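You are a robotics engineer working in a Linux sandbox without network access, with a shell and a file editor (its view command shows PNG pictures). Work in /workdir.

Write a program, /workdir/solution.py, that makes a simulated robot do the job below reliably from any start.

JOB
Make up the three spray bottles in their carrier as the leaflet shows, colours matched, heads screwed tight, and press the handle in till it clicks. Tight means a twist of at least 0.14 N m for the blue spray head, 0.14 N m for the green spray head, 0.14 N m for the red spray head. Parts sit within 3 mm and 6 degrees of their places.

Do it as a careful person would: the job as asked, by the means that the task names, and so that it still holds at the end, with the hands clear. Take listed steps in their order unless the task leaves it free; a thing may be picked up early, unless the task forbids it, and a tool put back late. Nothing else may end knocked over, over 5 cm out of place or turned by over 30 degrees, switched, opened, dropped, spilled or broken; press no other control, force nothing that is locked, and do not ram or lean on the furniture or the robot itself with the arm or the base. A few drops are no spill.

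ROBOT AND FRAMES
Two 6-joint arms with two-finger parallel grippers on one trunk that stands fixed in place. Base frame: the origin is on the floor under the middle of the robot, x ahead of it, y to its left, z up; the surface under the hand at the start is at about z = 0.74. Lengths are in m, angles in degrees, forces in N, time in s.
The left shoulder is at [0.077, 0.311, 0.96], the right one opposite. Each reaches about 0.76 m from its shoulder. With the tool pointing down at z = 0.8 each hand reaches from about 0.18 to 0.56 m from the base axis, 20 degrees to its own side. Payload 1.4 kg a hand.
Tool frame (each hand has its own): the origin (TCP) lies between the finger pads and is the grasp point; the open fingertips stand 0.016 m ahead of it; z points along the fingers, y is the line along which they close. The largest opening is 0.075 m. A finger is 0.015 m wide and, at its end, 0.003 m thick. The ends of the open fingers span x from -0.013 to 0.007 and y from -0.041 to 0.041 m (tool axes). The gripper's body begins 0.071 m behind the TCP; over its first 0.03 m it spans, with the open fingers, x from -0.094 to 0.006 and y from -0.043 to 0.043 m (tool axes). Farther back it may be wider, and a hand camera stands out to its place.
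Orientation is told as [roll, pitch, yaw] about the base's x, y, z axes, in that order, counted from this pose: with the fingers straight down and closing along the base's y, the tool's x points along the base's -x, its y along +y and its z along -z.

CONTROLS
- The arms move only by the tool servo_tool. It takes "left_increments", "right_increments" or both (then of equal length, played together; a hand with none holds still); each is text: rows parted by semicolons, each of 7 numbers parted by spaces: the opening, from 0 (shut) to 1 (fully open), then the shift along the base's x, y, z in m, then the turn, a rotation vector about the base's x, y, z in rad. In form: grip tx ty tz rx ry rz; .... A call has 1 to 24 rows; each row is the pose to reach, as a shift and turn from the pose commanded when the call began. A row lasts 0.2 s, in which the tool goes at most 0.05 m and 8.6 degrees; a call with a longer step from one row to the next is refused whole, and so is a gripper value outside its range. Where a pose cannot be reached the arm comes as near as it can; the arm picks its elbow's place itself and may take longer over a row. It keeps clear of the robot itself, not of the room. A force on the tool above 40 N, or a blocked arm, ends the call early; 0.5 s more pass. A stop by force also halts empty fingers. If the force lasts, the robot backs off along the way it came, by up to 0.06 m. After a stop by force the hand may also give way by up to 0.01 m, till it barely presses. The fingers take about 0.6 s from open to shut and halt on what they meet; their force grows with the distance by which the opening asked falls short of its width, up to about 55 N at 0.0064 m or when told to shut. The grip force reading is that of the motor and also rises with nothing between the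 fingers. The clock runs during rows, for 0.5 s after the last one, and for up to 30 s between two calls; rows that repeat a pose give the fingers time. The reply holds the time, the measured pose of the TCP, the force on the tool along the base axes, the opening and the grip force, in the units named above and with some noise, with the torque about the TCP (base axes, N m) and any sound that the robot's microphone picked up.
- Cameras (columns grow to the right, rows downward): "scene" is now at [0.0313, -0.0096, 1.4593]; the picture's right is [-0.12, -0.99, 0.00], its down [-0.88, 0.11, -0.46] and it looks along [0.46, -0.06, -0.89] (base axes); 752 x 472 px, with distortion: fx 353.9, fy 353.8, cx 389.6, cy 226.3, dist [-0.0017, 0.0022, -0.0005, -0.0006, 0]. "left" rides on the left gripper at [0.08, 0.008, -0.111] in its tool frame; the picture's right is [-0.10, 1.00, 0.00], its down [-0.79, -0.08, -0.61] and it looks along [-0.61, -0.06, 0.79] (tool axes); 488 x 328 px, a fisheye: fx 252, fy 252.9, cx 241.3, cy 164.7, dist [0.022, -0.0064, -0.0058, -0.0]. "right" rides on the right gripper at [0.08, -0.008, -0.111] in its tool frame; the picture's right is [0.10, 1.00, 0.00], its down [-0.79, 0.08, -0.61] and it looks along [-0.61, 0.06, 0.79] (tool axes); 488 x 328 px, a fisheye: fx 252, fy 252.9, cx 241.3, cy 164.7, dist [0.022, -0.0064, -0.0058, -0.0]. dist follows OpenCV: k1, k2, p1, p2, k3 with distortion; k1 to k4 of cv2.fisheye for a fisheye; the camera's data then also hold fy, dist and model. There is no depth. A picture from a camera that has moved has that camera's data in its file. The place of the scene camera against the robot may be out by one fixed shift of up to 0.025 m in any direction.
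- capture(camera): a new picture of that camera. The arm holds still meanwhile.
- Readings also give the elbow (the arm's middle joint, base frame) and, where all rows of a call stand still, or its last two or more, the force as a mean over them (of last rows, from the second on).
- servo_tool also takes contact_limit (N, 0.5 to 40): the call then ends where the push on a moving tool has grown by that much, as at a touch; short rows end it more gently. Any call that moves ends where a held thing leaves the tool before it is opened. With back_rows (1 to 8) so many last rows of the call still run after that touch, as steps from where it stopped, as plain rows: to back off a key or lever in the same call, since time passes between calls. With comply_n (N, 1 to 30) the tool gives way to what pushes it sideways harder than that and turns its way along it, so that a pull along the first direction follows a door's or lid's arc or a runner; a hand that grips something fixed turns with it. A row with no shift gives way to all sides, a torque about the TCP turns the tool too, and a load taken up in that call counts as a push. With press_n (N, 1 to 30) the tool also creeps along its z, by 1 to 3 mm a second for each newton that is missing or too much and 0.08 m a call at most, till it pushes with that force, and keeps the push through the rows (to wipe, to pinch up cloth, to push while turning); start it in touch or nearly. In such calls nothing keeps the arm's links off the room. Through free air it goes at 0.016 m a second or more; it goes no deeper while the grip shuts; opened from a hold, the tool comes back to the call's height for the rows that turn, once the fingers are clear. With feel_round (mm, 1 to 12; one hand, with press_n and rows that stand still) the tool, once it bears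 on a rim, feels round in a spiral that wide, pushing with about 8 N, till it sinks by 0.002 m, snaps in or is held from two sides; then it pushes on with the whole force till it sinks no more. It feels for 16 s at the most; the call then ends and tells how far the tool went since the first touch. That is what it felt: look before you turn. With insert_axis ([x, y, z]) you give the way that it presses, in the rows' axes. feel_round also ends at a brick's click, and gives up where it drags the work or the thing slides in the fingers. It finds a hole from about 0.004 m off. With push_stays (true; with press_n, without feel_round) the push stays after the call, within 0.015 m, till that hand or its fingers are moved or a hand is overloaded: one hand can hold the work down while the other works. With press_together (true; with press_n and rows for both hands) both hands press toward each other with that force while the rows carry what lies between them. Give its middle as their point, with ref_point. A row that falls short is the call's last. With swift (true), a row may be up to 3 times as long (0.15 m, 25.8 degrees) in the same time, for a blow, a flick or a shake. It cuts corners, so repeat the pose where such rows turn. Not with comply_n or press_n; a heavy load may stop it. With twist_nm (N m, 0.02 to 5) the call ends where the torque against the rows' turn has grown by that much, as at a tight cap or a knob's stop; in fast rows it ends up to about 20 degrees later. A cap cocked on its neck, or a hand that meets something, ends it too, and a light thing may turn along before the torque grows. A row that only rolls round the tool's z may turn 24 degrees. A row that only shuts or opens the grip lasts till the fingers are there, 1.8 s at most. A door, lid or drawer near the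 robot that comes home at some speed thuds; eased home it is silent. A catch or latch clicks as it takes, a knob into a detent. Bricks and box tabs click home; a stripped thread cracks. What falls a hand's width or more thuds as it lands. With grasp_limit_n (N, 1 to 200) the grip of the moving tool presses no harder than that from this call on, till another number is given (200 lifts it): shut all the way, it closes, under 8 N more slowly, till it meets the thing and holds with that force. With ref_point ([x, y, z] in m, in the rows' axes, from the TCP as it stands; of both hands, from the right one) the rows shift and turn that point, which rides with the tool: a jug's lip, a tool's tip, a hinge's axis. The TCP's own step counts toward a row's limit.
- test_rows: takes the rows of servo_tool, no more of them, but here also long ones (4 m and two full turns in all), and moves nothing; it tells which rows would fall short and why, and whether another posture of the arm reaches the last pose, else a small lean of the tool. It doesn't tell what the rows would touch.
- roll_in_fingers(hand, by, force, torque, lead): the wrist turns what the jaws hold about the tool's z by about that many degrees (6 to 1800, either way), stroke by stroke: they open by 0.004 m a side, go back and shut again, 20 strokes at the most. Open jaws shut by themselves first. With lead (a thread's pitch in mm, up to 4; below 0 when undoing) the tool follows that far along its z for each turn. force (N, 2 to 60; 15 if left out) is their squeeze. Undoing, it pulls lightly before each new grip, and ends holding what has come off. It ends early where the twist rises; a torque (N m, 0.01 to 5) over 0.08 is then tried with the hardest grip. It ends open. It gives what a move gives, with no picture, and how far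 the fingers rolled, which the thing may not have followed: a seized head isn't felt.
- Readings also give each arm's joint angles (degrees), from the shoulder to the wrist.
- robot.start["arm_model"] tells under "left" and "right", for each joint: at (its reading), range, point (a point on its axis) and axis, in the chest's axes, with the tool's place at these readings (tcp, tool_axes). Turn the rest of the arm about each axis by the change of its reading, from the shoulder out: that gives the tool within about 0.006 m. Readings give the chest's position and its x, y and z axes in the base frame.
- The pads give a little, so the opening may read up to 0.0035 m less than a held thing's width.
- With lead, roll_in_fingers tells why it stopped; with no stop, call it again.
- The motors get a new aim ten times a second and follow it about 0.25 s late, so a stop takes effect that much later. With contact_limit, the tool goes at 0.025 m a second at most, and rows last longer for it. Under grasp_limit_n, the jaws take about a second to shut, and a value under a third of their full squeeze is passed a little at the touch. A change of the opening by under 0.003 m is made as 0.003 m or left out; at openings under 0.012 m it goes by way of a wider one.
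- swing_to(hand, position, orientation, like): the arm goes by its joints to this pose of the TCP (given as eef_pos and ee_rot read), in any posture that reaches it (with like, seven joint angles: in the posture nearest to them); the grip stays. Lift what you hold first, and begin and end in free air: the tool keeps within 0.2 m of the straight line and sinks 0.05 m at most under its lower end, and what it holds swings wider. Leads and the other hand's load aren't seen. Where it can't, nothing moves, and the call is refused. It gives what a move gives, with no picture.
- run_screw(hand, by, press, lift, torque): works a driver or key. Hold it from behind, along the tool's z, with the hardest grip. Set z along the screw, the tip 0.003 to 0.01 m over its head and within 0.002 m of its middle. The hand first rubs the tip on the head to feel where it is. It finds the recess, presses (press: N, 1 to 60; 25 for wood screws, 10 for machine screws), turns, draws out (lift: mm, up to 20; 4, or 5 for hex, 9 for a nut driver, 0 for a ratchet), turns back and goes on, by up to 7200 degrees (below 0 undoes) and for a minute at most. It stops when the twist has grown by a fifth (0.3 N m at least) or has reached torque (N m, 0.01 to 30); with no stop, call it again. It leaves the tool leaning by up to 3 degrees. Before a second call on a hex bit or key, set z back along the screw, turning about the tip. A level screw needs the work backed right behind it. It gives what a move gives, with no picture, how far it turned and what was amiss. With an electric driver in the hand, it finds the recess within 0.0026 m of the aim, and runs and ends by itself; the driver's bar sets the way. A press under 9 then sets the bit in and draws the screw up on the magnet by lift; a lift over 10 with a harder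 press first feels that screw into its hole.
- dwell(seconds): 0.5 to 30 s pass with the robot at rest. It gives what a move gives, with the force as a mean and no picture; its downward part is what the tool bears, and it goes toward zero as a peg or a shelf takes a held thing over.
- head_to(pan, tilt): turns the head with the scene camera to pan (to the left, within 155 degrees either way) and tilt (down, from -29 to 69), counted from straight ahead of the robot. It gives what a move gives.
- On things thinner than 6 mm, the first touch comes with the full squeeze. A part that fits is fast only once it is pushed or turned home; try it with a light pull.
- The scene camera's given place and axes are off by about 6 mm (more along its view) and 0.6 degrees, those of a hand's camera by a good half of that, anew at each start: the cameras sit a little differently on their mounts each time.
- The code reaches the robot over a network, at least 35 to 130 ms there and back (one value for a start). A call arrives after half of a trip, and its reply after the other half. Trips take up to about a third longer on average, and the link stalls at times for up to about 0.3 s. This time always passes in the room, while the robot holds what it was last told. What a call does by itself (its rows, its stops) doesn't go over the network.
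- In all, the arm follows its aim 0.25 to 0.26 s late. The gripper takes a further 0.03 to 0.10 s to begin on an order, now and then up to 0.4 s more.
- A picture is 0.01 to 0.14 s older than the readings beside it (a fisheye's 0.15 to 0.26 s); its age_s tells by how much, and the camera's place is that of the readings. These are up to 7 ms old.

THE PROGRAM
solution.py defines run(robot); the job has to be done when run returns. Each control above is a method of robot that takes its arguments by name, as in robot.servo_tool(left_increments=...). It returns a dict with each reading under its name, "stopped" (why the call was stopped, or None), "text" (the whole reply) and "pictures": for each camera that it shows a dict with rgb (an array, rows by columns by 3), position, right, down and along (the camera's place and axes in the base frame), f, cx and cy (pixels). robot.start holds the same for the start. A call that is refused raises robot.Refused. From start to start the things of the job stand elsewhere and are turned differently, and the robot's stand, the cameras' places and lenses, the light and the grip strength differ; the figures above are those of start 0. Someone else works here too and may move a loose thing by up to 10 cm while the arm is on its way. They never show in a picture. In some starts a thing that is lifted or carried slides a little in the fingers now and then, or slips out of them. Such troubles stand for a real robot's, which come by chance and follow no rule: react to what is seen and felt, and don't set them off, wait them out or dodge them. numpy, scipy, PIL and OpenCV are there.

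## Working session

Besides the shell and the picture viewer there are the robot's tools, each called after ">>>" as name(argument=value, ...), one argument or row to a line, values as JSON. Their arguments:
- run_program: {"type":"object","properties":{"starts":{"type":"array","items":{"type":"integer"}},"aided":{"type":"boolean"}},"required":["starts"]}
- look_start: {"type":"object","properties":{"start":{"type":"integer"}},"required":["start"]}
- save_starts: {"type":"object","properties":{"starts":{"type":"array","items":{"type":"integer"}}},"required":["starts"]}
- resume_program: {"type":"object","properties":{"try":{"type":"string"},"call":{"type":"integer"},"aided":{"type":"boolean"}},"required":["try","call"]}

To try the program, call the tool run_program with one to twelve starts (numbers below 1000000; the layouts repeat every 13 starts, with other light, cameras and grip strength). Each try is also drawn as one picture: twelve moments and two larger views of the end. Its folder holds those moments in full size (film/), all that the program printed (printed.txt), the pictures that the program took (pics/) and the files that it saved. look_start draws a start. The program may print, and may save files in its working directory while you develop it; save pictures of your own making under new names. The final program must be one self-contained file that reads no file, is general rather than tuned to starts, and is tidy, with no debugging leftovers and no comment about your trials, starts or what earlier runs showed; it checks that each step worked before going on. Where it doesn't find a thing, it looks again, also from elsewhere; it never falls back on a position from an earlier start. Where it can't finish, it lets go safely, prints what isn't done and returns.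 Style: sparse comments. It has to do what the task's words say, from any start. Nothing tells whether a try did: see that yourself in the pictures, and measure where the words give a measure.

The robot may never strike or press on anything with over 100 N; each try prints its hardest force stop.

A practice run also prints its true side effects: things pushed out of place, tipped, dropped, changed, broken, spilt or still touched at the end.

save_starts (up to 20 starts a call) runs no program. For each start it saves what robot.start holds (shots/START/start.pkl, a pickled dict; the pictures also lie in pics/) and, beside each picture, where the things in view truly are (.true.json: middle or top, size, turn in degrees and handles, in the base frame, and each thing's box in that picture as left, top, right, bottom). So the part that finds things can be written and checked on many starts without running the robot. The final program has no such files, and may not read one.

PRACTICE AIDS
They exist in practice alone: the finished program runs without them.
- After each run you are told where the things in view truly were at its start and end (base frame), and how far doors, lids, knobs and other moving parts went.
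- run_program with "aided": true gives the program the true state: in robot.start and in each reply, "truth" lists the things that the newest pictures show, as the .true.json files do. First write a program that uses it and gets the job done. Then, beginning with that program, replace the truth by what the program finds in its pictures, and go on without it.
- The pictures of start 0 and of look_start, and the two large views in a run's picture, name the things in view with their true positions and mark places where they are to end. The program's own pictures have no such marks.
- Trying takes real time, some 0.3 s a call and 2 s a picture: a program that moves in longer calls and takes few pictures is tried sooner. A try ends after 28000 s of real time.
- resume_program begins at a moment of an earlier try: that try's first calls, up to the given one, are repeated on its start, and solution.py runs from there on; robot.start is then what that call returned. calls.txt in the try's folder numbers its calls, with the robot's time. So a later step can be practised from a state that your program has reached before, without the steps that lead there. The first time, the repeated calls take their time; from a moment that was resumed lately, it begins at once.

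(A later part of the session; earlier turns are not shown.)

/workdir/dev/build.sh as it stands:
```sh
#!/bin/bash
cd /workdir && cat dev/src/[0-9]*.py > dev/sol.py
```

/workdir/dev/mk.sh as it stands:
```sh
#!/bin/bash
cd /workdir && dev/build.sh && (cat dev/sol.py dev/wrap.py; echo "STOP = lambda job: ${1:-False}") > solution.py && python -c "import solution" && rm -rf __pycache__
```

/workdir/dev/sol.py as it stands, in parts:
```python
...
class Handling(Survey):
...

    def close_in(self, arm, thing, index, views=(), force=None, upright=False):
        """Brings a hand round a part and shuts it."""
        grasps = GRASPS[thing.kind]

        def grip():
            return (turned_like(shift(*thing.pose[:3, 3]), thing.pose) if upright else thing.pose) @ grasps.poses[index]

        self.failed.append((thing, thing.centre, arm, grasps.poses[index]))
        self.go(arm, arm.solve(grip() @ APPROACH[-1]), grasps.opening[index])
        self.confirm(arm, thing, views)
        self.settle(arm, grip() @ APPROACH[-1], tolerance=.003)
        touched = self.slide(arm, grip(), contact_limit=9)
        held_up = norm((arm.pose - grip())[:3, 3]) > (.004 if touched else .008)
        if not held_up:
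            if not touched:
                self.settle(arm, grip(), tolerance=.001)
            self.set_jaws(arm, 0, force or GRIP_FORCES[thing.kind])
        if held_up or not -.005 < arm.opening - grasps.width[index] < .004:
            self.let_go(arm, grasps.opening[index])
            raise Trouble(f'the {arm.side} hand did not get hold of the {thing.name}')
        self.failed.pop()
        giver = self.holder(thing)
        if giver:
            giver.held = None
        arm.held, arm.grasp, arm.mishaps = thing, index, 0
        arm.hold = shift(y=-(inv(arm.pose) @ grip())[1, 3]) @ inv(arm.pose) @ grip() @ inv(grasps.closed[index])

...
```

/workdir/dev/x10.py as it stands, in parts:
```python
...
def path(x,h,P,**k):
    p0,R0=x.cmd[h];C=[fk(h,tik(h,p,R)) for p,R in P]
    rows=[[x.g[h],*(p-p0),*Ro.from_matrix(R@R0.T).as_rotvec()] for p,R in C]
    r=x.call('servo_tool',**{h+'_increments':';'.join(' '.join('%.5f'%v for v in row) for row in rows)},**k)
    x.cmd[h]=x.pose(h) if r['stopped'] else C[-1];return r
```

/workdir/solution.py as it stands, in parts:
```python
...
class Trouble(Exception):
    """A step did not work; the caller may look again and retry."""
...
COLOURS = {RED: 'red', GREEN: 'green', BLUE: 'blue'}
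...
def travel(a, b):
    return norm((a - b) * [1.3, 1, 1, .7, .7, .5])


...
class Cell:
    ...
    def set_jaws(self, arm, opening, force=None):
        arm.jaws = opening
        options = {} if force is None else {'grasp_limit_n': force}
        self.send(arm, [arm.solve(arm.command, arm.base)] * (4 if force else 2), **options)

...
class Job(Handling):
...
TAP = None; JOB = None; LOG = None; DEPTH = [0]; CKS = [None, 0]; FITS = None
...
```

```bash
cd /workdir; grep -n "=====\|PRINT\|close_in\|stroke\|haul\|carrier 0" runs/036_start9/log.txt | grep -v "screw_on\|point_outw" | cut -d: -f2- | cut -c1-110 | awk '{ $1=$1; print }' | sed 's/close_in //; s/stroke //; s/ head//g; s/False {}//; s/ open.*//' | tr '\n' '|' | cut -c1-5000
```

```text
440 833.2 ===== haul R green bottle 1164|440 833.2 haul R green bottle 1164|449 850.4 (R,green bottle) w52 t60|454 865.5 fit track_carrier carrier 0.76/187 [ 5.2 -5.4 0. 0. -0. -4.3]|454 865.5 fit track_carrier carrier 0.81/185 [-5.7 3.6 0.1 0. -0. 5.8]|454 865.5 fit track_carrier carrier 0.75/181 [ 4.7 -5.8 0.1 0. -0. 16.1]|454 865.5 fit track_carrier carrier 0.75/168 [ 4.5 4.7 0.2 0. -0. -14.9]|458 872.0 fit measure_carrier carrier 0.72/732 [ 2.7 -0.6 0.2 0. -0.4 -0.2]|458 872.0 ===== advance blue blue bottle|464 886.1 PRINT Trying again: the blue is out of reach.|464 886.1 ===== recover|468 895.0 ===== advance blue blue bottle|473 905.5 PRINT Left for later: the blue is out of reach.|474 913.2 ===== advance red red bottle|486 939.4 (R,red) w24 t60|488 941.8 ===== advance red red bottle|513 988.3 (L,red) w24 t40|516 996.0 (L,-100,6) |526 1017.9 (R,red) w24 t40|529 1026.2 (R,-110,6) |540 1048.0 (L,red) w24 t40|542 1053.9 (L,-70,6) |550 1073.4 (R,red) w24 t40|553 1081.7 (R,-110,6) |561 1099.9 (L,red) w24 t40|563 1105.8 (L,-70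,6) |572 1127.0 (R,red) w33 t30|577 1136.1 (R,-135,27) True {'twist_nm': 0.25}|587 1157.1 (L,red) w24 t30|591 1161.3 (L,-45,27) True {'twist_nm': 0.25}|598 1181.1 fit inspect carrier 0.63/211 [ 0.6 0.3 -0.8 0. 0.2 0.3] | red bottle 0.44/101 [-1. 0.3 0|604 1196.2 (L,red) w24 t30|605 1200.2 (L,-54,0) False {'twist_nm': 0.14}|612 1217.5 fit inspect carrier 0.64/372 [ 0.4 0.8 -1. 0.2 0.1 -0.1] | red bottle 0.36/93 [ 1.4 0.3 -1.|612 1217.5 ===== advance green green bottle|623 1244.5 (R,green) w33 t120|625 1246.9 ===== advance green green bottle|636 1269.7 (L,green) w24 t-40|641 1279.5 ===== advance green green bottle|672 1339.9 (R,green) w24 t30|675 1347.6 (R,-100,6) |683 1365.9 (L,green) w24 t10|686 1374.6 (L,-120,6) |694 1391.7 (L,green) w24 t20|698 1403.3 (L,-170,6) |710 1424.9 (L,green) w33 t30|713 1433.6 (L,-120,6) |722 1454.0 (R,green) w24 t30|726 1462.1 (R,-84.8,27) True {'twist_nm': 0.25}|733 1474.2 (R,green) w24 t20|737 1478.4 (R,-45,27) True {'twist_nm': 0.25}|744 1495.8 fit inspect carrier 0.66/487 [-0.3 -0.1 1.9 -0.2 -0.1 -0.2] | green bottle 0.46/91 [-1.5 0.3 -|752 1514.0 (R,green) w24 t30|753 1518.5 (R,-66.4,0) False {'twist_nm': 0.14}|760 1535.5 fit inspect carrier 0.62/366 [-0.1 -0.2 -0.8 -0.1 -0. 0.4] | green bottle 0.42/121 [ 1.2 -1.4|760 1535.5 ===== advance blue blue bottle|771 1564.7 (R,blue) w5 t147|773 1567.1 ===== advance blue blue bottle|774 1572.6 PRINT Trying again: the right arm stopped on its way: stopped in row 17 (right hand): the held th|774 1572.6 ===== recover|778 1577.7 ===== advance blue blue bottle|789 1614.6 (L,blue) w33 t-135|791 1617.0 ===== advance blue blue bottle|801 1643.6 (R,blue) w24 t50|805 1651.5 ===== advance blue blue bottle|830 1697.2 (L,blue) w24 t40|832 1703.5 (L,-80,6) |844 1727.5 (R,blue) w24 t40|847 1735.2 (R,-100,6) |855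 1753.8 (L,blue) w24 t40|858 1761.1 (L,-90,6) |870 1785.4 (R,blue) w24 t40|873 1792.7 (R,-90,6) |884 1814.9 (L,blue) w24 t30|886 1821.2 (L,-80,6) |893 1839.5 (R,blue) w24 t40|898 1849.4 (R,-100,27) False {'twist_nm': 0.25}|907 1869.2 (L,blue) w24 t20|911 1875.8 (L,-54.1,27) True {'twist_nm': 0.25}|918 1888.2 (L,blue) w24 t30|922 1892.5 (L,-45,27) True {'twist_nm': 0.25}|928 1902.8 fit inspect carrier 0.52/321 [ 0.6 1.1 -1.8 -0.1 -0.1 -0.4] | blue bottle 0.34/116 [-2.5 0.8 -|933 1912.7 (L,blue) w24 t40|934 1917.0 (L,-60,0) False {'twist_nm': 0.14}|948 1943.5 (R,blue) w24 t40|949 1948.7 (R,-34.4,0) False {'twist_nm': 0.14}|956 1966.4 fit inspect carrier 0.41/257 [-0.5 -0.5 -0.5 -0. 0.1 -0.1] | blue bottle 0.40/103 [ 0.6 -0.4 -|956 1966.4 ===== advance handle carrier|968 2002.0 (R,handle) w21 t75|970 2004.6 ===== advance handle carrier|977 2028.8 fit measure_hold handle 0.73/429 [ 0.1 2.3 -0.5 0.8 -0.1 1. ] | carrier 0.61/586 [ 1. -0.7|992 2047.9 fit check_seated handle 0.72/349 [-1. -1.6 2.4 0.2 -0.2 1.5] | carrier 0.60/348 [-0.3 -0.3|992 2047.9 fit check_seated handle 0.71/348 [ 0. -1.2 -2.2 0.1 -0.1 1.6] | carrier 0.60/347 [-0.3 -0.3|992 2047.9 ===== press_handle|997 2062.0 (R,handle) w21 t-21|998 2064.1 (R,-12.1,0) |1004 2073.8 ===== recover|1012 2089.9 fit inspect carrier 0.55/338 [-0.6 2. -1.7 -0.3 0.1 0.1] | blue bottle 0.39/93 [-0.8 3.4 -2|1012 2089.9 ===== recover|1020 2105.8 fit inspect carrier 0.63/313 [-0.1 -1.1 -0.2 0.2 -0.4 0.2] | red bottle 0.44/112 [-0.2 -1.8 -0|1020 2105.8 ===== recover|1028 2120.8 fit inspect carrier 0.62/358 [ 0.1 -0.5 0.6 -0.1 0.1 0.2] | green bottle 0.44/120 [ 0.2 -0.3|1029 2124.7 PRINT undone []|1029 2124.7 PRINT 1029 calls, t 2125, real 1951, cpu 75|
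```

View /workdir/runs/036_start9/film.png

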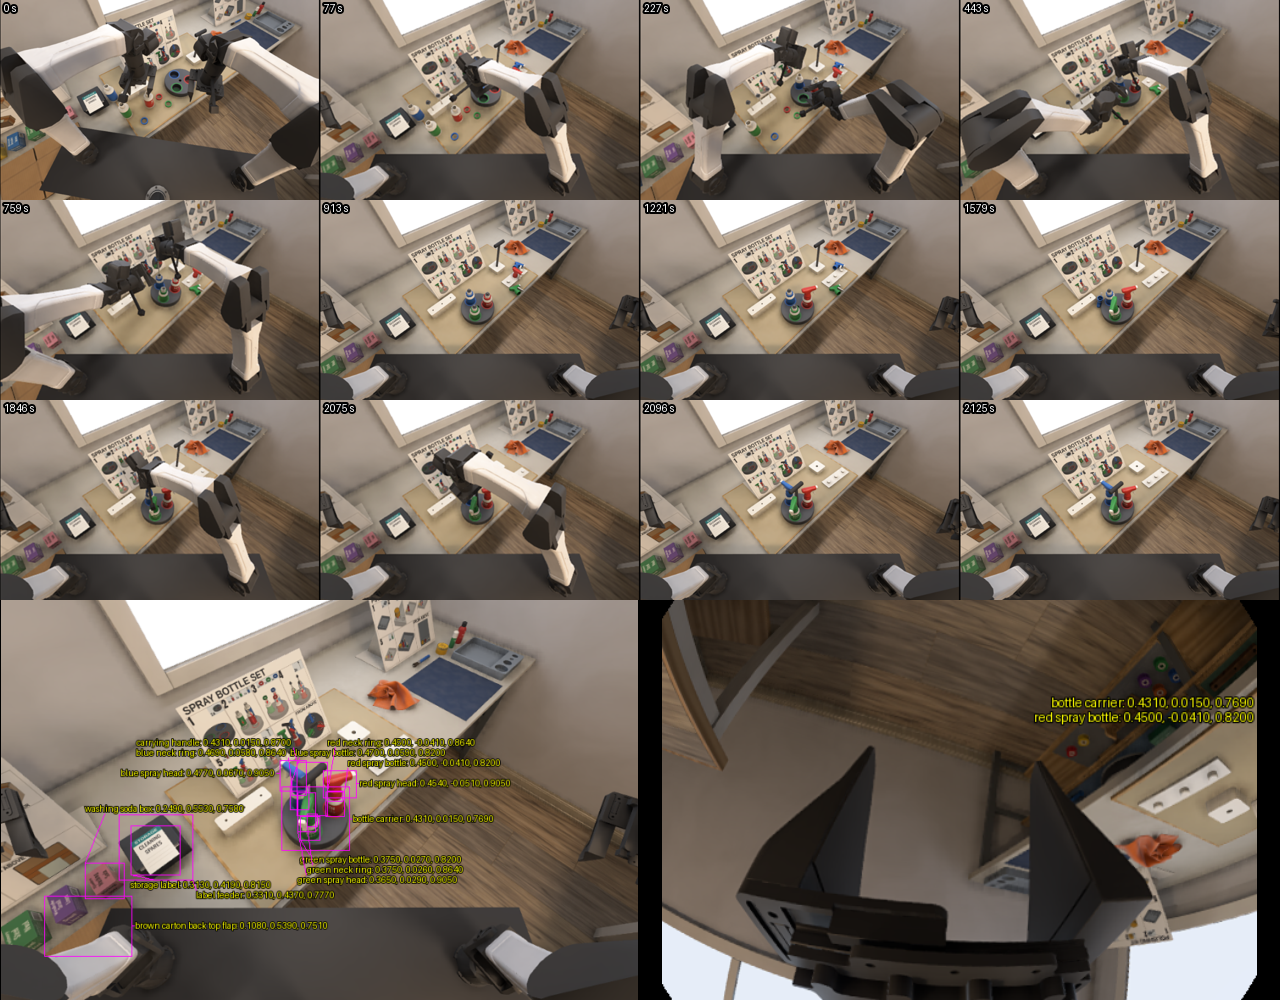

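```bash
cd /workdir/dev; cat > drops.py <<'E'

# practice only: lets go of a few parts in mid-carry to exercise the recovery
DROPS = None
_route = Job.run_route
def dropping(self, arm, path, opening, rest):
    global DROPS, RNG
    if DROPS is None:
        RNG = np.random.default_rng(int(abs(sum(TAP.start['left_eef_pos'])) * 1e5))
        DROPS = [RNG.choice(['dip tube 1', 'dip tube 2', 'dip tube 3', 'handle', 'handle']), RNG.choice([f'{c} {k}' for c in COLOURS.values() for k in ('ring', 'head', 'bottle')])]
    if arm.held and arm.held.name in DROPS:
        DROPS.remove(arm.held.name)
        dense = np.vstack([np.linspace(a, b, 2 + int(travel(a, b))) for a, b in zip(path, path[1:])])
        _route(self, arm, dense[:max(3, int(len(dense) * RNG.uniform(.1, .7)))], opening, 0)
        self.set_jaws(arm, .07); self.set_jaws(arm, 0)
        raise Trouble(f'DROP {arm.held.name} at {(arm.held.centre * 100).round()}')
    _route(self, arm, path, opening, rest)
Job.run_route = dropping
E
./mk.sh; cat drops.py >> ../solution.py; cd ..; python -c "import solution"; rm -rf __pycache__
```

```text
(no output)
```

>>> run_program(
  starts=[26,27,28,29,30,31,32,33,34,36,37,38],
  aided=true,
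)

```text
start 26: the program ran to its end; ended at 1833 s after 860 calls; force stops 0; side effects: none; picture: runs/037_start26/film.png
truly, at the start (base frame, m): bottle carrier middle [0.358, -0.072, 0.769], turned -1.0 degrees; blue spray bottle middle [0.436, 0.234, 0.815], turned 29.0 degrees; blue neck ring middle [0.386, 0.336, 0.752], turned -22.0 degrees; dip tube middle [0.522, 0.25, 0.823], turned -90.0 degrees; green spray bottle middle [0.462, 0.326, 0.815], turned 34.0 degrees; green neck ring middle [0.623, 0.241, 0.754], turned 153.0 degrees; dip tube middle [0.522, 0.19, 0.822], turned -90.0 degrees; red spray bottle middle [0.437, 0.11, 0.815], turned -91.0 degrees; red neck ring middle [0.322, 0.192, 0.754], turned -90.0 degrees; dip tube middle [0.522, 0.13, 0.822], turned -90.0 degrees; blue spray head middle [0.333, -0.5, 0.754], turned 170.0 degrees; green spray head middle [0.517, 0.005, 0.763], turned 120.0 degrees; red spray head middle [0.434, -0.448, 0.763], turned -98.0 degrees; carrying handle middle [0.517, -0.28, 0.864], turned -90.0 degrees; brown carton right bottom flap middle [0.334, 0.62, 0.744], turned to -0.0 degrees (shut 90.0, open 0.0); drying rack middle [0.372, -0.315, 0.759], turned -90.0 degrees
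truly, at the end (base frame, m): bottle carrier middle [0.358, -0.072, 0.769], turned -1.0 degrees; blue spray bottle middle [0.36, -0.014, 0.82], turned -125.0 degrees; blue neck ring middle [0.36, -0.013, 0.864], turned 93.0 degrees; green spray bottle middle [0.307, -0.1, 0.82], turned -96.0 degrees; green neck ring middle [0.306, -0.1, 0.864], turned -67.0 degrees; red spray bottle middle [0.408, -0.103, 0.82], turned -19.0 degrees; red neck ring middle [0.408, -0.103, 0.864], turned 93.0 degrees; blue spray head middle [0.36, -0.003, 0.905], turned -91.0 degrees; green spray head middle [0.298, -0.106, 0.905], turned 32.0 degrees; red spray head middle [0.418, -0.108, 0.905], turned 150.0 degrees; carrying handle middle [0.358, -0.072, 0.87], turned -1.0 degrees; brown carton right bottom flap middle [0.334, 0.62, 0.744], turned to -0.0 degrees (shut 90.0, open 0.0); brown carton back bottom flap middle [0.33, 0.655, 0.751], turned to 0.0 degrees (shut 90.0, open 0.0); drying rack middle [0.372, -0.315, 0.759], turned -90.0 degrees; brown carton right wall middle [0.419, 0.62, 0.744], turned to 2.0 degrees (shut 90.0, open 0.0); brown carton back wall middle [0.419, 0.655, 0.751], turned to 178.0 degrees (shut 90.0, open 0.0)
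truly, parts that move: brown carton right bottom flap turns from 90 (shut) to 0 (open) degrees: -0 at the start, -0 to -0 on the way, -0 at the end; brown carton back bottom flap turns from 90 (shut) to 0 (open) degrees: 0 at the start, 0 to 0 on the way, 0 at the end; brown carton right wall turns from 90 (shut) to 0 (open) degrees: 2 at the start, 2 to 2 on the way, 2 at the end; brown carton back wall turns from 90 (shut) to 0 (open) degrees: 178 at the start, 178 to 178 on the way, 178 at the end
Trying again: DROP dip tube 2 at [54. 16. 94.].
Trying again: the dip tube 2 is not seen where it should be.
Trying again: DROP green head at [54.  3. 84.].
Done.
860 calls, t 1833, real 2594, cpu 102

start 27: the program ran to its end; ended at 1871 s after 918 calls; force stops 0; side effects: none; picture: runs/037_start27/film.png
truly, at the start (base frame, m): bottle carrier middle [0.413, -0.015, 0.769], turned 11.0 degrees; blue spray bottle middle [0.402, 0.227, 0.815], turned -111.0 degrees; blue neck ring middle [0.349, 0.368, 0.753], turned 149.0 degrees; dip tube middle [0.581, 0.281, 0.822], turned -90.0 degrees; green spray bottle middle [0.507, 0.35, 0.815], turned -136.0 degrees; green neck ring middle [0.329, 0.179, 0.754], turned -89.0 degrees; dip tube middle [0.581, 0.221, 0.822], turned -90.0 degrees; red spray bottle middle [0.465, 0.142, 0.815], turned 0.0 degrees; red neck ring middle [0.383, 0.301, 0.754], turned -92.0 degrees; dip tube middle [0.58, 0.161, 0.822], turned -90.0 degrees; blue spray head middle [0.411, -0.404, 0.766], turned -91.0 degrees; green spray head middle [0.469, -0.178, 0.766], turned 49.0 degrees; red spray head middle [0.506, -0.368, 0.763], turned -111.0 degrees; carrying handle middle [0.573, -0.248, 0.864], turned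 -90.0 degrees; drying rack middle [0.428, -0.283, 0.759], turned -90.0 degrees; brown carton right bottom flap middle [0.384, 0.67, 0.744], turned to -0.0 degrees (shut 90.0, open 0.0)
truly, at the end (base frame, m): bottle carrier middle [0.413, -0.014, 0.769], turned 11.0 degrees; blue spray bottle middle [0.401, 0.043, 0.82], turned -124.0 degrees; blue neck ring middle [0.401, 0.043, 0.864], turned 77.0 degrees; green spray bottle middle [0.369, -0.053, 0.82], turned 126.0 degrees; green neck ring middle [0.37, -0.053, 0.864], turned -24.0 degrees; red spray bottle middle [0.468, -0.033, 0.82], turned 98.0 degrees; red neck ring middle [0.467, -0.034, 0.864], turned -112.0 degrees; blue spray head middle [0.399, 0.054, 0.905], turned -78.0 degrees; green spray head middle [0.361, -0.06, 0.905], turned 40.0 degrees; red spray head middle [0.478, -0.036, 0.905], turned 161.0 degrees; carrying handle middle [0.413, -0.014, 0.87], turned 11.0 degrees; brown carton right bottom flap middle [0.384, 0.67, 0.744], turned to -0.0 degrees (shut 90.0, open 0.0); brown carton back bottom flap middle [0.38, 0.705, 0.751], turned to 0.0 degrees (shut 90.0, open 0.0); drying rack middle [0.428, -0.283, 0.759], turned -90.0 degrees; brown carton right wall middle [0.469, 0.67, 0.744], turned to 2.0 degrees (shut 90.0, open 0.0)
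truly, parts that move: brown carton right bottom flap turns from 90 (shut) to 0 (open) degrees: -0 at the start, -0 to -0 on the way, -0 at the end; brown carton back bottom flap turns from 90 (shut) to 0 (open) degrees: 0 at the start, 0 to 0 on the way, 0 at the end; brown carton right wall turns from 90 (shut) to 0 (open) degrees: 2 at the start, 2 to 2 on the way, 2 at the end
Trying again: DROP blue bottle at [42. 15. 91.].
Trying again: DROP handle at [ 59. -22.  91.].
Done.
918 calls, t 1871, real 2851, cpu 116

start 28: the program ran to its end; ended at 2765 s after 1242 calls; force stops 0; side effects: none; picture: runs/037_start28/film.png
truly, at the start (base frame, m): bottle carrier middle [0.394, 0.008, 0.769], turned -88.0 degrees; blue spray bottle middle [0.336, 0.415, 0.815], turned 97.0 degrees; blue neck ring middle [0.333, 0.314, 0.754], turned -27.0 degrees; dip tube middle [0.527, 0.339, 0.823], turned -90.0 degrees; green spray bottle middle [0.613, 0.348, 0.815], turned 100.0 degrees; green neck ring middle [0.346, 0.241, 0.754], turned 35.0 degrees; dip tube middle [0.528, 0.279, 0.822], turned -90.0 degrees; red spray bottle middle [0.439, 0.16, 0.815], turned -44.0 degrees; red neck ring middle [0.466, 0.428, 0.752], turned -109.0 degrees; dip tube middle [0.528, 0.219, 0.822], turned -90.0 degrees; blue spray head middle [0.416, -0.275, 0.768], turned 86.0 degrees; green spray head middle [0.37, -0.152, 0.791], turned 0.0 degrees; red spray head middle [0.353, -0.373, 0.761], turned -45.0 degrees; carrying handle middle [0.526, -0.191, 0.864], turned -90.0 degrees; drying rack middle [0.381, -0.227, 0.759], turned -90.0 degrees; brown carton right bottom flap middle [0.334, 0.72, 0.744], turned to -0.0 degrees (shut 90.0, open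 0.0)
truly, at the end (base frame, m): bottle carrier middle [0.394, 0.008, 0.769], turned -88.0 degrees; blue spray bottle middle [0.452, 0.011, 0.82], turned 87.0 degrees; blue neck ring middle [0.452, 0.01, 0.864], turned -33.0 degrees; green spray bottle middle [0.363, 0.057, 0.82], turned -86.0 degrees; green neck ring middle [0.364, 0.057, 0.864], turned -86.0 degrees; red spray bottle middle [0.367, -0.042, 0.82], turned -7.0 degrees; red neck ring middle [0.366, -0.043, 0.864], turned 133.0 degrees; blue spray head middle [0.463, 0.011, 0.905], turned -178.0 degrees; green spray head middle [0.357, 0.066, 0.905], turned -58.0 degrees; red spray head middle [0.362, -0.052, 0.905], turned 64.0 degrees; carrying handle middle [0.278, -0.075, 0.759], turned -103.0 degrees; brown carton right bottom flap middle [0.334, 0.72, 0.744], turned to -0.0 degrees (shut 90.0, open 0.0); brown carton back bottom flap middle [0.33, 0.755, 0.751], turned to 0.0 degrees (shut 90.0, open 0.0); storage label middle [0.567, 0.525, 0.815], turned -90.0 degrees; drying rack middle [0.381, -0.227, 0.759], turned -90.0 degrees; brown carton right wall middle [0.419, 0.72, 0.744], turned to 2.0 degrees (shut 90.0, open 0.0)
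truly, parts that move: brown carton right bottom flap turns from 90 (shut) to 0 (open) degrees: -0 at the start, -0 to -0 on the way, -0 at the end; brown carton back bottom flap turns from 90 (shut) to 0 (open) degrees: 0 at the start, 0 to 0 on the way, 0 at the end; brown carton right wall turns from 90 (shut) to 0 (open) degrees: 2 at the start, 2 to 2 on the way, 2 at the end; brown carton right top flap turns from 90 (shut) to 0 (open) degrees: -0 at the start, -0 to -0 on the way, -0 at the end
Trying again: DROP blue head at [38. -9. 94.].
Trying again: the right arm stopped on its way: right hand out of reach, approached as far as the arm can.
Trying again: DROP handle at [ 35. -13.  93.].
Trying again: the handle is not where it was.
Trying again: the handle was not found.
Trying again: the handle is not where it was.
Left for later: the handle was not found.
Trying again: the handle was not found.
Left for later: the handle was not found.
Trying again: the handle was not found.
Stopped: the handle was not found.
Not done: the handle is not in its place.
1242 calls, t 2765, real 3593, cpu 236

start 29: the program ran to its end; ended at 1628 s after 758 calls; force stops 0; side effects: none; picture: runs/037_start29/film.png
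truly, at the start (base frame, m): bottle carrier middle [0.439, 0.004, 0.769], turned 98.0 degrees; blue spray bottle middle [0.407, 0.243, 0.815], turned 0.0 degrees; blue neck ring middle [0.322, 0.314, 0.754], turned -90.0 degrees; dip tube middle [0.522, 0.3, 0.822], turned -90.0 degrees; green spray bottle middle [0.381, 0.467, 0.765], turned -3.0 degrees; green neck ring middle [0.595, 0.276, 0.754], turned -167.0 degrees; dip tube middle [0.522, 0.24, 0.822], turned -90.0 degrees; red spray bottle middle [0.432, 0.47, 0.765], turned 177.0 degrees; red neck ring middle [0.322, 0.242, 0.754], turned -90.0 degrees; dip tube middle [0.522, 0.18, 0.822], turned -90.0 degrees; blue spray head middle [0.4, -0.417, 0.759], turned -118.0 degrees; green spray head middle [0.401, -0.217, 0.768], turned -47.0 degrees; red spray head middle [0.529, -0.346, 0.763], turned 94.0 degrees; carrying handle middle [0.517, -0.23, 0.864], turned -90.0 degrees; drying rack middle [0.372, -0.265, 0.759], turned -90.0 degrees; handle stand middle [0.517, -0.23, 0.764], turned -90.0 degrees
truly, at the end (base frame, m): bottle carrier middle [0.439, 0.004, 0.769], turned 98.0 degrees; blue spray bottle middle [0.381, -0.004, 0.82], turned 118.0 degrees; blue neck ring middle [0.381, -0.005, 0.864], turned 106.0 degrees; dip tube middle [0.381, -0.004, 0.833], turned -129.0 degrees; green spray bottle middle [0.475, -0.042, 0.82], turned -27.0 degrees; green neck ring middle [0.475, -0.043, 0.864], turned -36.0 degrees; dip tube middle [0.597, 0.269, 0.757], turned 142.0 degrees; red spray bottle middle [0.46, 0.057, 0.82], turned 122.0 degrees; red neck ring middle [0.461, 0.057, 0.864], turned -89.0 degrees; dip tube middle [0.475, -0.042, 0.833], turned -134.0 degrees; blue spray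 head middle [0.4, -0.417, 0.759], turned -118.0 degrees; green spray head middle [0.401, -0.217, 0.768], turned -47.0 degrees; red spray head middle [0.529, -0.346, 0.763], turned 94.0 degrees; carrying handle middle [0.517, -0.23, 0.864], turned -90.0 degrees; brown carton right bottom flap middle [0.334, 0.67, 0.744], turned to -0.0 degrees (shut 90.0, open 0.0); brown carton back bottom flap middle [0.33, 0.705, 0.751], turned to 0.0 degrees (shut 90.0, open 0.0)
truly, parts that move: brown carton right bottom flap turns from 90 (shut) to 0 (open) degrees: -0 at the start, -0 to -0 on the way, -0 at the end; brown carton back bottom flap turns from 90 (shut) to 0 (open) degrees: 0 at the start, 0 to 0 on the way, 0 at the end; brown carton right wall turns from 90 (shut) to 0 (open) degrees: 2 at the start, 2 to 2 on the way, 2 at the end; brown carton back wall turns from 90 (shut) to 0 (open) degrees: 178 at the start, 178 to 178 on the way, 178 at the end
Trying again: DROP red ring at [34. 23. 81.].
Trying again: DROP dip tube 2 at [52. 21. 90.].
Trying again: the dip tube 2 is not where it was.
Trying again: the dip tube 2 is not where it was.
Trying again: the right hand did not get hold of the dip tube 2.
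Trying again: the dip tube 2 is not where it was.
Trying again: the right hand did not get hold of the dip tube 2.
Trying again: the dip tube 2 is not where it was.
Left for later: the dip tube 2 is not where it was.
Trying again: the dip tube 2 is not where it was.
Trying again: the dip tube 2 is not where it was.
Trying again: the dip tube 2 is not where it was.
Trying again: the dip tube 2 is not where it was.
Trying again: the left hand did not get hold of the dip tube 2.
Trying again: the dip tube 2 is not where it was.
Trying again: the dip tube 2 is not where it was.
Left for later: the dip tube 2 is not where it was.
Trying again: the dip tube 2 is not where it was.
Trying again: the dip tube 2 is not where it was.
Trying again: the dip tube 2 is not where it was.
Trying again: the dip tube 2 is not where it was.
Trying again: the dip tube 2 is not where it was.
Trying again: the dip tube 2 is not where it was.
Trying again: the dip tube 2 is not where it was.
Left for later: the dip tube 2 is not where it was.
Trying again: the dip tube 2 is not where it was.
Trying again: the dip tube 2 is not where it was.
Trying again: the dip tube 2 is not where it was.
Trying again: the dip tube 2 is not where it was.
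Trying again: the dip tube 2 is not where it was.
Trying again: the dip tube 2 is not where it was.
Trying again: the dip tube 2 is not where it was.
Left for later: the dip tube 2 is not where it was.
Trying again: the dip tube 2 has moved.
Trying again: the dip tube 2 is not where it was.
Trying again: the dip tube 2 is not where it was.
Trying again: the dip tube 2 is not where it was.
Trying again: the dip tube 2 has moved.
Trying again: the dip tube 2 is not where it was.
Trying again: the dip tube 2 is not where it was.
Stopped: the dip tube 2 is not where it was.
Not done: the red head is not in its place; the green head is not in its place; the blue head is not in its place; the dip tube 2 is not in its place; the handle is not in its place.
758 calls, t 1628, real 2131, cpu 310

start 30: the program ran to its end; ended at 2081 s after 990 calls; force stops 0; side effects: none; picture: runs/037_start30/film.png
truly, at the start (base frame, m): bottle carrier middle [0.558, -0.026, 0.769], turned -46.0 degrees; blue spray bottle middle [0.377, 0.151, 0.815], turned 44.0 degrees; blue neck ring middle [0.22, 0.16, 0.754], turned 14.0 degrees; dip tube middle [0.42, 0.272, 0.822], turned -46.0 degrees; green spray bottle middle [0.314, 0.277, 0.815], turned -28.0 degrees; green neck ring middle [0.405, 0.017, 0.754], turned -44.0 degrees; dip tube middle [0.462, 0.229, 0.822], turned -46.0 degrees; red spray bottle middle [0.469, 0.105, 0.815], turned -161.0 degrees; red neck ring middle [0.31, 0.034, 0.754], turned -80.0 degrees; dip tube middle [0.504, 0.186, 0.822], turned -46.0 degrees; blue spray head middle [0.702, -0.064, 0.763], turned -136.0 degrees; green spray head middle [0.597, -0.194, 0.763], turned -129.0 degrees; red spray head middle [0.665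, -0.301, 0.763], turned -83.0 degrees; carrying handle middle [0.787, -0.11, 0.864], turned -46.0 degrees; tube stand middle [0.461, 0.229, 0.771], turned -46.0 degrees; storage label middle [0.313, 0.419, 0.815], turned -45.0 degrees
truly, at the end (base frame, m): bottle carrier middle [0.415, 0.037, 0.769], turned -64.0 degrees; blue spray bottle middle [0.467, 0.063, 0.82], turned 144.0 degrees; blue neck ring middle [0.468, 0.062, 0.864], turned 48.0 degrees; green spray bottle middle [0.368, 0.069, 0.82], turned -53.0 degrees; green neck ring middle [0.368, 0.07, 0.864], turned 11.0 degrees; red spray bottle middle [0.411, -0.02, 0.82], turned -172.0 degrees; red neck ring middle [0.411, -0.02, 0.864], turned -102.0 degrees; blue spray head middle [0.477, 0.067, 0.905], turned -153.0 degrees; green spray head middle [0.359, 0.075, 0.905], turned -34.0 degrees; red spray head middle [0.41, -0.031, 0.905], turned 86.0 degrees; carrying handle middle [0.415, 0.037, 0.87], turned -64.0 degrees; storage label middle [0.313, 0.419, 0.815], turned -45.0 degrees; washing soda box middle [0.249, 0.553, 0.758], turned 48.0 degrees; label feeder middle [0.331, 0.437, 0.777], turned -45.0 degrees; liner box middle [0.189, 0.613, 0.76], turned 43.0 degrees; brown carton back top flap middle [0.108, 0.539, 0.751], turned to 0.0 degrees (shut 90.0, open 0.0)
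truly, parts that move: brown carton back top flap turns from 90 (shut) to 0 (open) degrees: 0 at the start, 0 to 0 on the way, 0 at the end; brown carton right top flap turns from 90 (shut) to 0 (open) degrees: -0 at the start, -0 to -0 on the way, -0 at the end
Trying again: DROP dip tube 2 at [47. 20. 90.].
Trying again: the dip tube 2 is not where it was.
Trying again: DROP blue head at [61. -1. 90.].
Done.
990 calls, t 2080, real 3088, cpu 102

start 31: the program ran to its end; ended at 1589 s after 739 calls; force stops 0; side effects: none; picture: runs/037_start31/film.png
truly, at the start (base frame, m): bottle carrier middle [0.423, -0.111, 0.769], turned -90.0 degrees; blue spray bottle middle [0.621, 0.206, 0.815], turned 19.0 degrees; blue neck ring middle [0.288, 0.262, 0.754], turned -115.0 degrees; dip tube middle [0.535, 0.198, 0.822], turned -90.0 degrees; green spray bottle middle [0.313, 0.115, 0.815], turned -155.0 degrees; green neck ring middle [0.301, 0.044, 0.754], turned -169.0 degrees; dip tube middle [0.534, 0.138, 0.822], turned -90.0 degrees; red spray bottle middle [0.439, 0.098, 0.815], turned -21.0 degrees; red neck ring middle [0.281, -0.047, 0.754], turned -164.0 degrees; dip tube middle [0.534, 0.078, 0.822], turned -90.0 degrees; blue spray head middle [0.481, -0.451, 0.763], turned 28.0 degrees; green spray head middle [0.429, -0.278, 0.768], turned 64.0 degrees; red spray head middle [0.354, -0.381, 0.771], turned -132.0 degrees; carrying handle middle [0.526, -0.332, 0.864], turned -90.0 degrees; drying rack middle [0.381, -0.366, 0.759], turned -90.0 degrees; tube stand middle [0.534, 0.138, 0.771], turned -90.0 degrees
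truly, at the end (base frame, m): bottle carrier middle [0.423, -0.111, 0.769], turned -90.0 degrees; blue spray bottle middle [0.481, -0.112, 0.82], turned 36.0 degrees; blue neck ring middle [0.481, -0.112, 0.864], turned -176.0 degrees; dip tube middle [0.394, -0.06, 0.833], turned -127.0 degrees; green spray bottle middle [0.394, -0.061, 0.82], turned 132.0 degrees; green neck ring middle [0.394, -0.061, 0.864], turned 171.0 degrees; dip tube middle [0.442, 0.015, 0.779], turned -61.0 degrees; red spray bottle middle [0.394, -0.161, 0.82], turned -35.0 degrees; red neck ring middle [0.393, -0.16, 0.864], turned 96.0 degrees; dip tube middle [0.481, -0.112, 0.833], turned -79.0 degrees; blue spray head middle [0.481, -0.451, 0.763], turned 28.0 degrees; green spray head middle [0.429, -0.278, 0.768], turned 64.0 degrees; red spray head middle [0.354, -0.381, 0.771], turned -132.0 degrees; carrying handle middle [0.526, -0.332, 0.864], turned -90.0 degrees; brown carton right bottom flap middle [0.334, 0.57, 0.744], turned to -0.0 degrees (shut 90.0, open 0.0); brown carton back bottom flap middle [0.33, 0.605, 0.751], turned to 0.0 degrees (shut 90.0, open 0.0)
truly, parts that move: brown carton right bottom flap turns from 90 (shut) to 0 (open) degrees: -0 at the start, -0 to -0 on the way, -0 at the end; brown carton back bottom flap turns from 90 (shut) to 0 (open) degrees: 0 at the start, 0 to 0 on the way, 0 at the end; brown carton right wall turns from 90 (shut) to 0 (open) degrees: 2 at the start, 2 to 2 on the way, 2 at the end
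Trying again: DROP dip tube 2 at [51.  6. 93.].
Trying again: the dip tube 2 is not where it was.
Trying again: the dip tube 2 is not where it was.
Trying again: the dip tube 2 is not where it was.
Trying again: the dip tube 2 is not where it was.
Trying again: the dip tube 2 is not where it was.
Trying again: the dip tube 2 is not where it was.
Left for later: the dip tube 2 is not where it was.
Trying again: the dip tube 2 is not where it was.
Trying again: the dip tube 2 is not where it was.
Trying again: the dip tube 2 is not where it was.
Trying again: the right hand did not get hold of the dip tube 2.
Trying again: the dip tube 2 is not where it was.
Trying again: the dip tube 2 is not where it was.
Trying again: the dip tube 2 is not where it was.
Left for later: the dip tube 2 is not where it was.
Trying again: the dip tube 2 has moved.
Trying again: the dip tube 2 is not where it was.
Trying again: the dip tube 2 is not where it was.
Trying again: the dip tube 2 is not where it was.
Trying again: the dip tube 2 is not where it was.
Trying again: the dip tube 2 is not where it was.
Trying again: the dip tube 2 is not where it was.
Left for later: the dip tube 2 is not where it was.
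Trying again: the dip tube 2 is not where it was.
Trying again: the dip tube 2 is not where it was.
Trying again: the dip tube 2 is not where it was.
Trying again: the dip tube 2 is not where it was.
Trying again: the dip tube 2 is not where it was.
Trying again: the dip tube 2 is not where it was.
Trying again: the dip tube 2 has moved.
Left for later: the dip tube 2 is not where it was.
Trying again: the dip tube 2 is not where it was.
Trying again: the dip tube 2 is not where it was.
Trying again: the dip tube 2 is not where it was.
Trying again: the dip tube 2 is not where it was.
Trying again: the dip tube 2 is not where it was.
Trying again: the dip tube 2 is not where it was.
Trying again: the dip tube 2 is not where it was.
Stopped: the dip tube 2 is not where it was.
Not done: the red head is not in its place; the green head is not in its place; the blue head is not in its place; the dip tube 2 is not in its place; the handle is not in its place.
739 calls, t 1589, real 1816, cpu 282

start 32: the program ran to its end; ended at 2905 s after 1261 calls; force stops 0; side effects: spray head blue on the floor; picture: runs/037_start32/film.png
truly, at the start (base frame, m): bottle carrier middle [0.404, -0.124, 0.769], turned 154.0 degrees; blue spray bottle middle [0.443, 0.102, 0.815], turned -30.0 degrees; blue neck ring middle [0.341, 0.208, 0.754], turned 91.0 degrees; dip tube middle [0.574, 0.177, 0.822], turned -92.0 degrees; green spray bottle middle [0.448, 0.338, 0.766], turned -3.0 degrees; green neck ring middle [0.371, 0.053, 0.754], turned -92.0 degrees; dip tube middle [0.572, 0.117, 0.822], turned -92.0 degrees; red spray bottle middle [0.585, -0.099, 0.815], turned 11.0 degrees; red neck ring middle [0.347, 0.118, 0.754], turned -103.0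 degrees; dip tube middle [0.571, 0.057, 0.822], turned -92.0 degrees; blue spray head middle [0.411, -0.493, 0.768], turned -17.0 degrees; green spray head middle [0.48, -0.482, 0.763], turned -102.0 degrees; red spray head middle [0.392, -0.347, 0.773], turned 150.0 degrees; carrying handle middle [0.554, -0.352, 0.864], turned -92.0 degrees; tube stand middle [0.572, 0.118, 0.771], turned -92.0 degrees; drying rack middle [0.409, -0.383, 0.759], turned -92.0 degrees
truly, at the end (base frame, m): bottle carrier middle [0.404, -0.124, 0.769], turned 154.0 degrees; blue spray bottle middle [0.379, -0.176, 0.82], turned -107.0 degrees; blue neck ring middle [0.379, -0.176, 0.864], turned 108.0 degrees; green spray bottle middle [0.461, -0.119, 0.82], turned 78.0 degrees; green neck ring middle [0.462, -0.118, 0.864], turned 61.0 degrees; dip tube middle [0.379, -0.176, 0.833], turned -42.0 degrees; red spray bottle middle [0.371, -0.076, 0.82], turned -136.0 degrees; red neck ring middle [0.372, -0.076, 0.864], turned -16.0 degrees; blue spray head middle [0.384, -0.336, 0.014], turned 151.0 degrees; green spray head middle [0.472, -0.118, 0.905], turned -176.0 degrees; red spray head middle [0.365, -0.067, 0.905], turned -55.0 degrees; carrying handle middle [0.554, -0.352, 0.864], turned -92.0 degrees; brown carton right bottom flap middle [0.334, 0.57, 0.744], turned to -0.0 degrees (shut 90.0, open 0.0); brown carton back bottom flap middle [0.33, 0.605, 0.751], turned to 0.0 degrees (shut 90.0, open 0.0); drying rack middle [0.409, -0.383, 0.759], turned -92.0 degrees; brown carton right wall middle [0.419, 0.57, 0.744], turned to 2.0 degrees (shut 90.0, open 0.0)
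truly, parts that move: brown carton right bottom flap turns from 90 (shut) to 0 (open) degrees: -0 at the start, -0 to -0 on the way, -0 at the end; brown carton back bottom flap turns from 90 (shut) to 0 (open) degrees: 0 at the start, 0 to 0 on the way, 0 at the end; brown carton right wall turns from 90 (shut) to 0 (open) degrees: 2 at the start, 2 to 2 on the way, 2 at the end; brown carton right top flap turns from 90 (shut) to 0 (open) degrees: -0 at the start, -0 to -0 on the way, -0 at the end; brown carton back wall turns from 90 (shut) to 0 (open) degrees: 178 at the start, 178 to 178 on the way, 178 at the end
Trying again: DROP dip tube 2 at [54.  5. 91.].
Trying again: the right arm has no free way.
Trying again: DROP blue head at [ 27. -51.  97.].
Trying again: the blue head was not found.
Left for later: the blue head was not found.
Trying again: the blue head was not found.
Left for later: the blue head was not found.
Trying again: the blue head was not found.
Left for later: the blue head was not found.
Trying again: the blue head was not found.
Left for later: the blue head was not found.
Trying again: the blue head was not found.
Stopped: the blue head was not found.
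Not done: the blue head is not in its place; the handle is not in its place.
1261 calls, t 2905, real 3429, cpu 358

start 33: the program ran to its end; ended at 2131 s after 1058 calls; force stops 0; side effects: none; picture: runs/037_start33/film.png
truly, at the start (base frame, m): bottle carrier middle [0.468, -0.198, 0.769], turned 94.0 degrees; blue spray bottle middle [0.377, -0.021, 0.815], turned 164.0 degrees; blue neck ring middle [0.495, 0.151, 0.754], turned 142.0 degrees; dip tube middle [0.525, 0.085, 0.822], turned -90.0 degrees; green spray bottle middle [0.361, 0.259, 0.766], turned -177.0 degrees; green neck ring middle [0.307, -0.234, 0.754], turned -114.0 degrees; dip tube middle [0.525, 0.025, 0.822], turned -90.0 degrees; red spray bottle middle [0.285, 0.153, 0.815], turned -75.0 degrees; red neck ring middle [0.273, 0.03, 0.754], turned -50.0 degrees; dip tube middle [0.525, -0.035, 0.822], turned -90.0 degrees; blue spray head middle [0.307, -0.391, 0.763], turned -145.0 degrees; green spray head middle [0.389, -0.386, 0.774], turned 83.0 degrees; red spray head middle [0.392, -0.516, 0.772], turned 90.0 degrees; carrying handle middle [0.522, -0.444, 0.864], turned -90.0 degrees; brown carton right bottom flap middle [0.334, 0.47, 0.744], turned to -0.0 degrees (shut 90.0, open 0.0); brown carton back bottom flap middle [0.33, 0.505, 0.751], turned to 0.0 degrees (shut 90.0, open 0.0)
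truly, at the end (base frame, m): bottle carrier middle [0.468, -0.198, 0.769], turned 94.0 degrees; blue spray bottle middle [0.41, -0.202, 0.82], turned 144.0 degrees; blue neck ring middle [0.41, -0.202, 0.864], turned 117.0 degrees; green spray bottle middle [0.5, -0.246, 0.82], turned -158.0 degrees; green neck ring middle [0.5, -0.246, 0.864], turned 97.0 degrees; red spray bottle middle [0.494, -0.146, 0.82], turned 177.0 degrees; red neck ring middle [0.494, -0.147, 0.864], turned -145.0 degrees; blue spray head middle [0.399, -0.202, 0.905], turned 4.0 degrees; green spray head middle [0.506, -0.255, 0.905], turned 124.0 degrees; red spray head middle [0.499, -0.136, 0.905], turned -115.0 degrees; carrying handle middle [0.528, -0.299, 0.771], turned 127.0 degrees; brown carton back bottom flap middle [0.33, 0.505, 0.751], turned to 0.0 degrees (shut 90.0, open 0.0); brown carton right bottom flap middle [0.334, 0.47, 0.744], turned to -0.0 degrees (shut 90.0, open 0.0); drying rack middle [0.377, -0.48, 0.759], turned -90.0 degrees; brown carton back wall middle [0.419, 0.505, 0.751], turned to 178.0 degrees (shut 90.0, open 0.0); brown carton front bottom flap middle [0.33, 0.655, 0.742], turned to 0.0 degrees (shut 90.0, open 0.0)
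truly, parts that move: brown carton right bottom flap turns from 90 (shut) to 0 (open) degrees: -0 at the start, -0 to -0 on the way, -0 at the end; brown carton back bottom flap turns from 90 (shut) to 0 (open) degrees: 0 at the start, 0 to 0 on the way, 0 at the end; brown carton right wall turns from 90 (shut) to 0 (open) degrees: 2 at the start, 2 to 2 on the way, 2 at the end; brown carton back wall turns from 90 (shut) to 0 (open) degrees: 178 at the start, 178 to 178 on the way, 178 at the end; brown carton right top flap turns from 90 (shut) to 0 (open) degrees: -0 at the start, -0 to -0 on the way, -0 at the end; brown carton front bottom flap turns from 90 (shut) to 0 (open) degrees: 0 at the start, 0 to 0 on the way, 0 at the end
Trying again: DROP red bottle at [39.  9. 92.].
Trying again: the red bottle does not go in.
Trying again: DROP handle at [ 47. -36.  92.].
Trying again: the handle is not where it was.
Trying again: the handle is out of reach.
Trying again: the handle is not where it was.
Left for later: the handle is out of reach.
Trying again: the handle is not where it was.
Trying again: the handle is not where it was.
Trying again: the handle is not where it was.
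Trying again: the handle is out of reach.
Left for later: the handle is not where it was.
Trying again: the handle is not where it was.
Trying again: the handle is not where it was.
Trying again: the handle is not where it was.
Trying again: the handle is out of reach.
Stopped: the handle is not where it was.
Not done: the handle is not in its place.
1058 calls, t 2131, real 3115, cpu 215

start 34: the program ran to its end; ended at 2068 s after 987 calls; force stops 0; side effects: none; picture: runs/037_start34/film.png
truly, at the start (base frame, m): bottle carrier middle [0.462, -0.16, 0.769], turned -90.0 degrees; blue spray bottle middle [0.474, 0.085, 0.815], turned -75.0 degrees; blue neck ring middle [0.384, 0.185, 0.754], turned -60.0 degrees; dip tube middle [0.572, 0.15, 0.822], turned -90.0 degrees; green spray bottle middle [0.492, 0.169, 0.815], turned -124.0 degrees; green neck ring middle [0.328, -0.075, 0.754], turned -178.0 degrees; dip tube middle [0.572, 0.09, 0.822], turned -90.0 degrees; red spray bottle middle [0.457, 0.01, 0.815], turned 0.0 degrees; red neck ring middle [0.325, 0.088, 0.754], turned -178.0 degrees; dip tube middle [0.572, 0.03, 0.822], turned -90.0 degrees; blue spray head middle [0.356, -0.566, 0.758], turned -34.0 degrees; green spray head middle [0.377, -0.346, 0.767], turned 106.0 degrees; red spray head middle [0.522, -0.492, 0.763], turned 13.0 degrees; carrying handle middle [0.567, -0.38, 0.864], turned -90.0 degrees; brown carton right bottom flap middle [0.384, 0.52, 0.744], turned to -0.0 degrees (shut 90.0, open 0.0); brown carton back bottom flap middle [0.38, 0.555, 0.751], turned to 0.0 degrees (shut 90.0, open 0.0)
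truly, at the end (base frame, m): bottle carrier middle [0.462, -0.16, 0.769], turned -90.0 degrees; blue spray bottle middle [0.52, -0.159, 0.82], turned 148.0 degrees; blue neck ring middle [0.52, -0.16, 0.864], turned 149.0 degrees; green spray bottle middle [0.434, -0.109, 0.82], turned 116.0 degrees; green neck ring middle [0.433, -0.11, 0.864], turned 66.0 degrees; red spray bottle middle [0.432, -0.21, 0.82], turned 67.0 degrees; red neck ring middle [0.433, -0.21, 0.864], turned -79.0 degrees; blue spray head middle [0.531, -0.159, 0.905], turned -179.0 degrees; green spray head middle [0.428, -0.1, 0.905], turned -60.0 degrees; red spray head middle [0.427, -0.219, 0.905], turned 60.0 degrees; carrying handle middle [0.462, -0.16, 0.87], turned -90.0 degrees; brown carton back bottom flap middle [0.38, 0.555, 0.751], turned to 0.0 degrees (shut 90.0, open 0.0); brown carton right bottom flap middle [0.384, 0.52, 0.744], turned to -0.0 degrees (shut 90.0, open 0.0); drying rack middle [0.422, -0.415, 0.759], turned -90.0 degrees; brown carton right wall middle [0.469, 0.52, 0.744], turned to 2.0 degrees (shut 90.0, open 0.0); brown carton back wall middle [0.469, 0.555, 0.751], turned to 178.0 degrees (shut 90.0, open 0.0)
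truly, parts that move: brown carton right bottom flap turns from 90 (shut) to 0 (open) degrees: -0 at the start, -0 to -0 on the way, -0 at the end; brown carton back bottom flap turns from 90 (shut) to 0 (open) degrees: 0 at the start, 0 to 0 on the way, 0 at the end; brown carton right wall turns from 90 (shut) to 0 (open) degrees: 2 at the start, 2 to 2 on the way, 2 at the end; brown carton back wall turns from 90 (shut) to 0 (open) degrees: 178 at the start, 178 to 178 on the way, 178 at the end
Trying again: DROP blue ring at [41. 17. 81.].
Trying again: DROP dip tube 3 at [54.  9. 92.].
Trying again: the dip tube 3 does not go in.
Trying again: the right arm has no free way.
Done.
987 calls, t 2068, real 2970, cpu 111

start 36: the program ran to its end; ended at 2180 s after 1083 calls; force stops 0; side effects: none; picture: runs/037_start36/film.png
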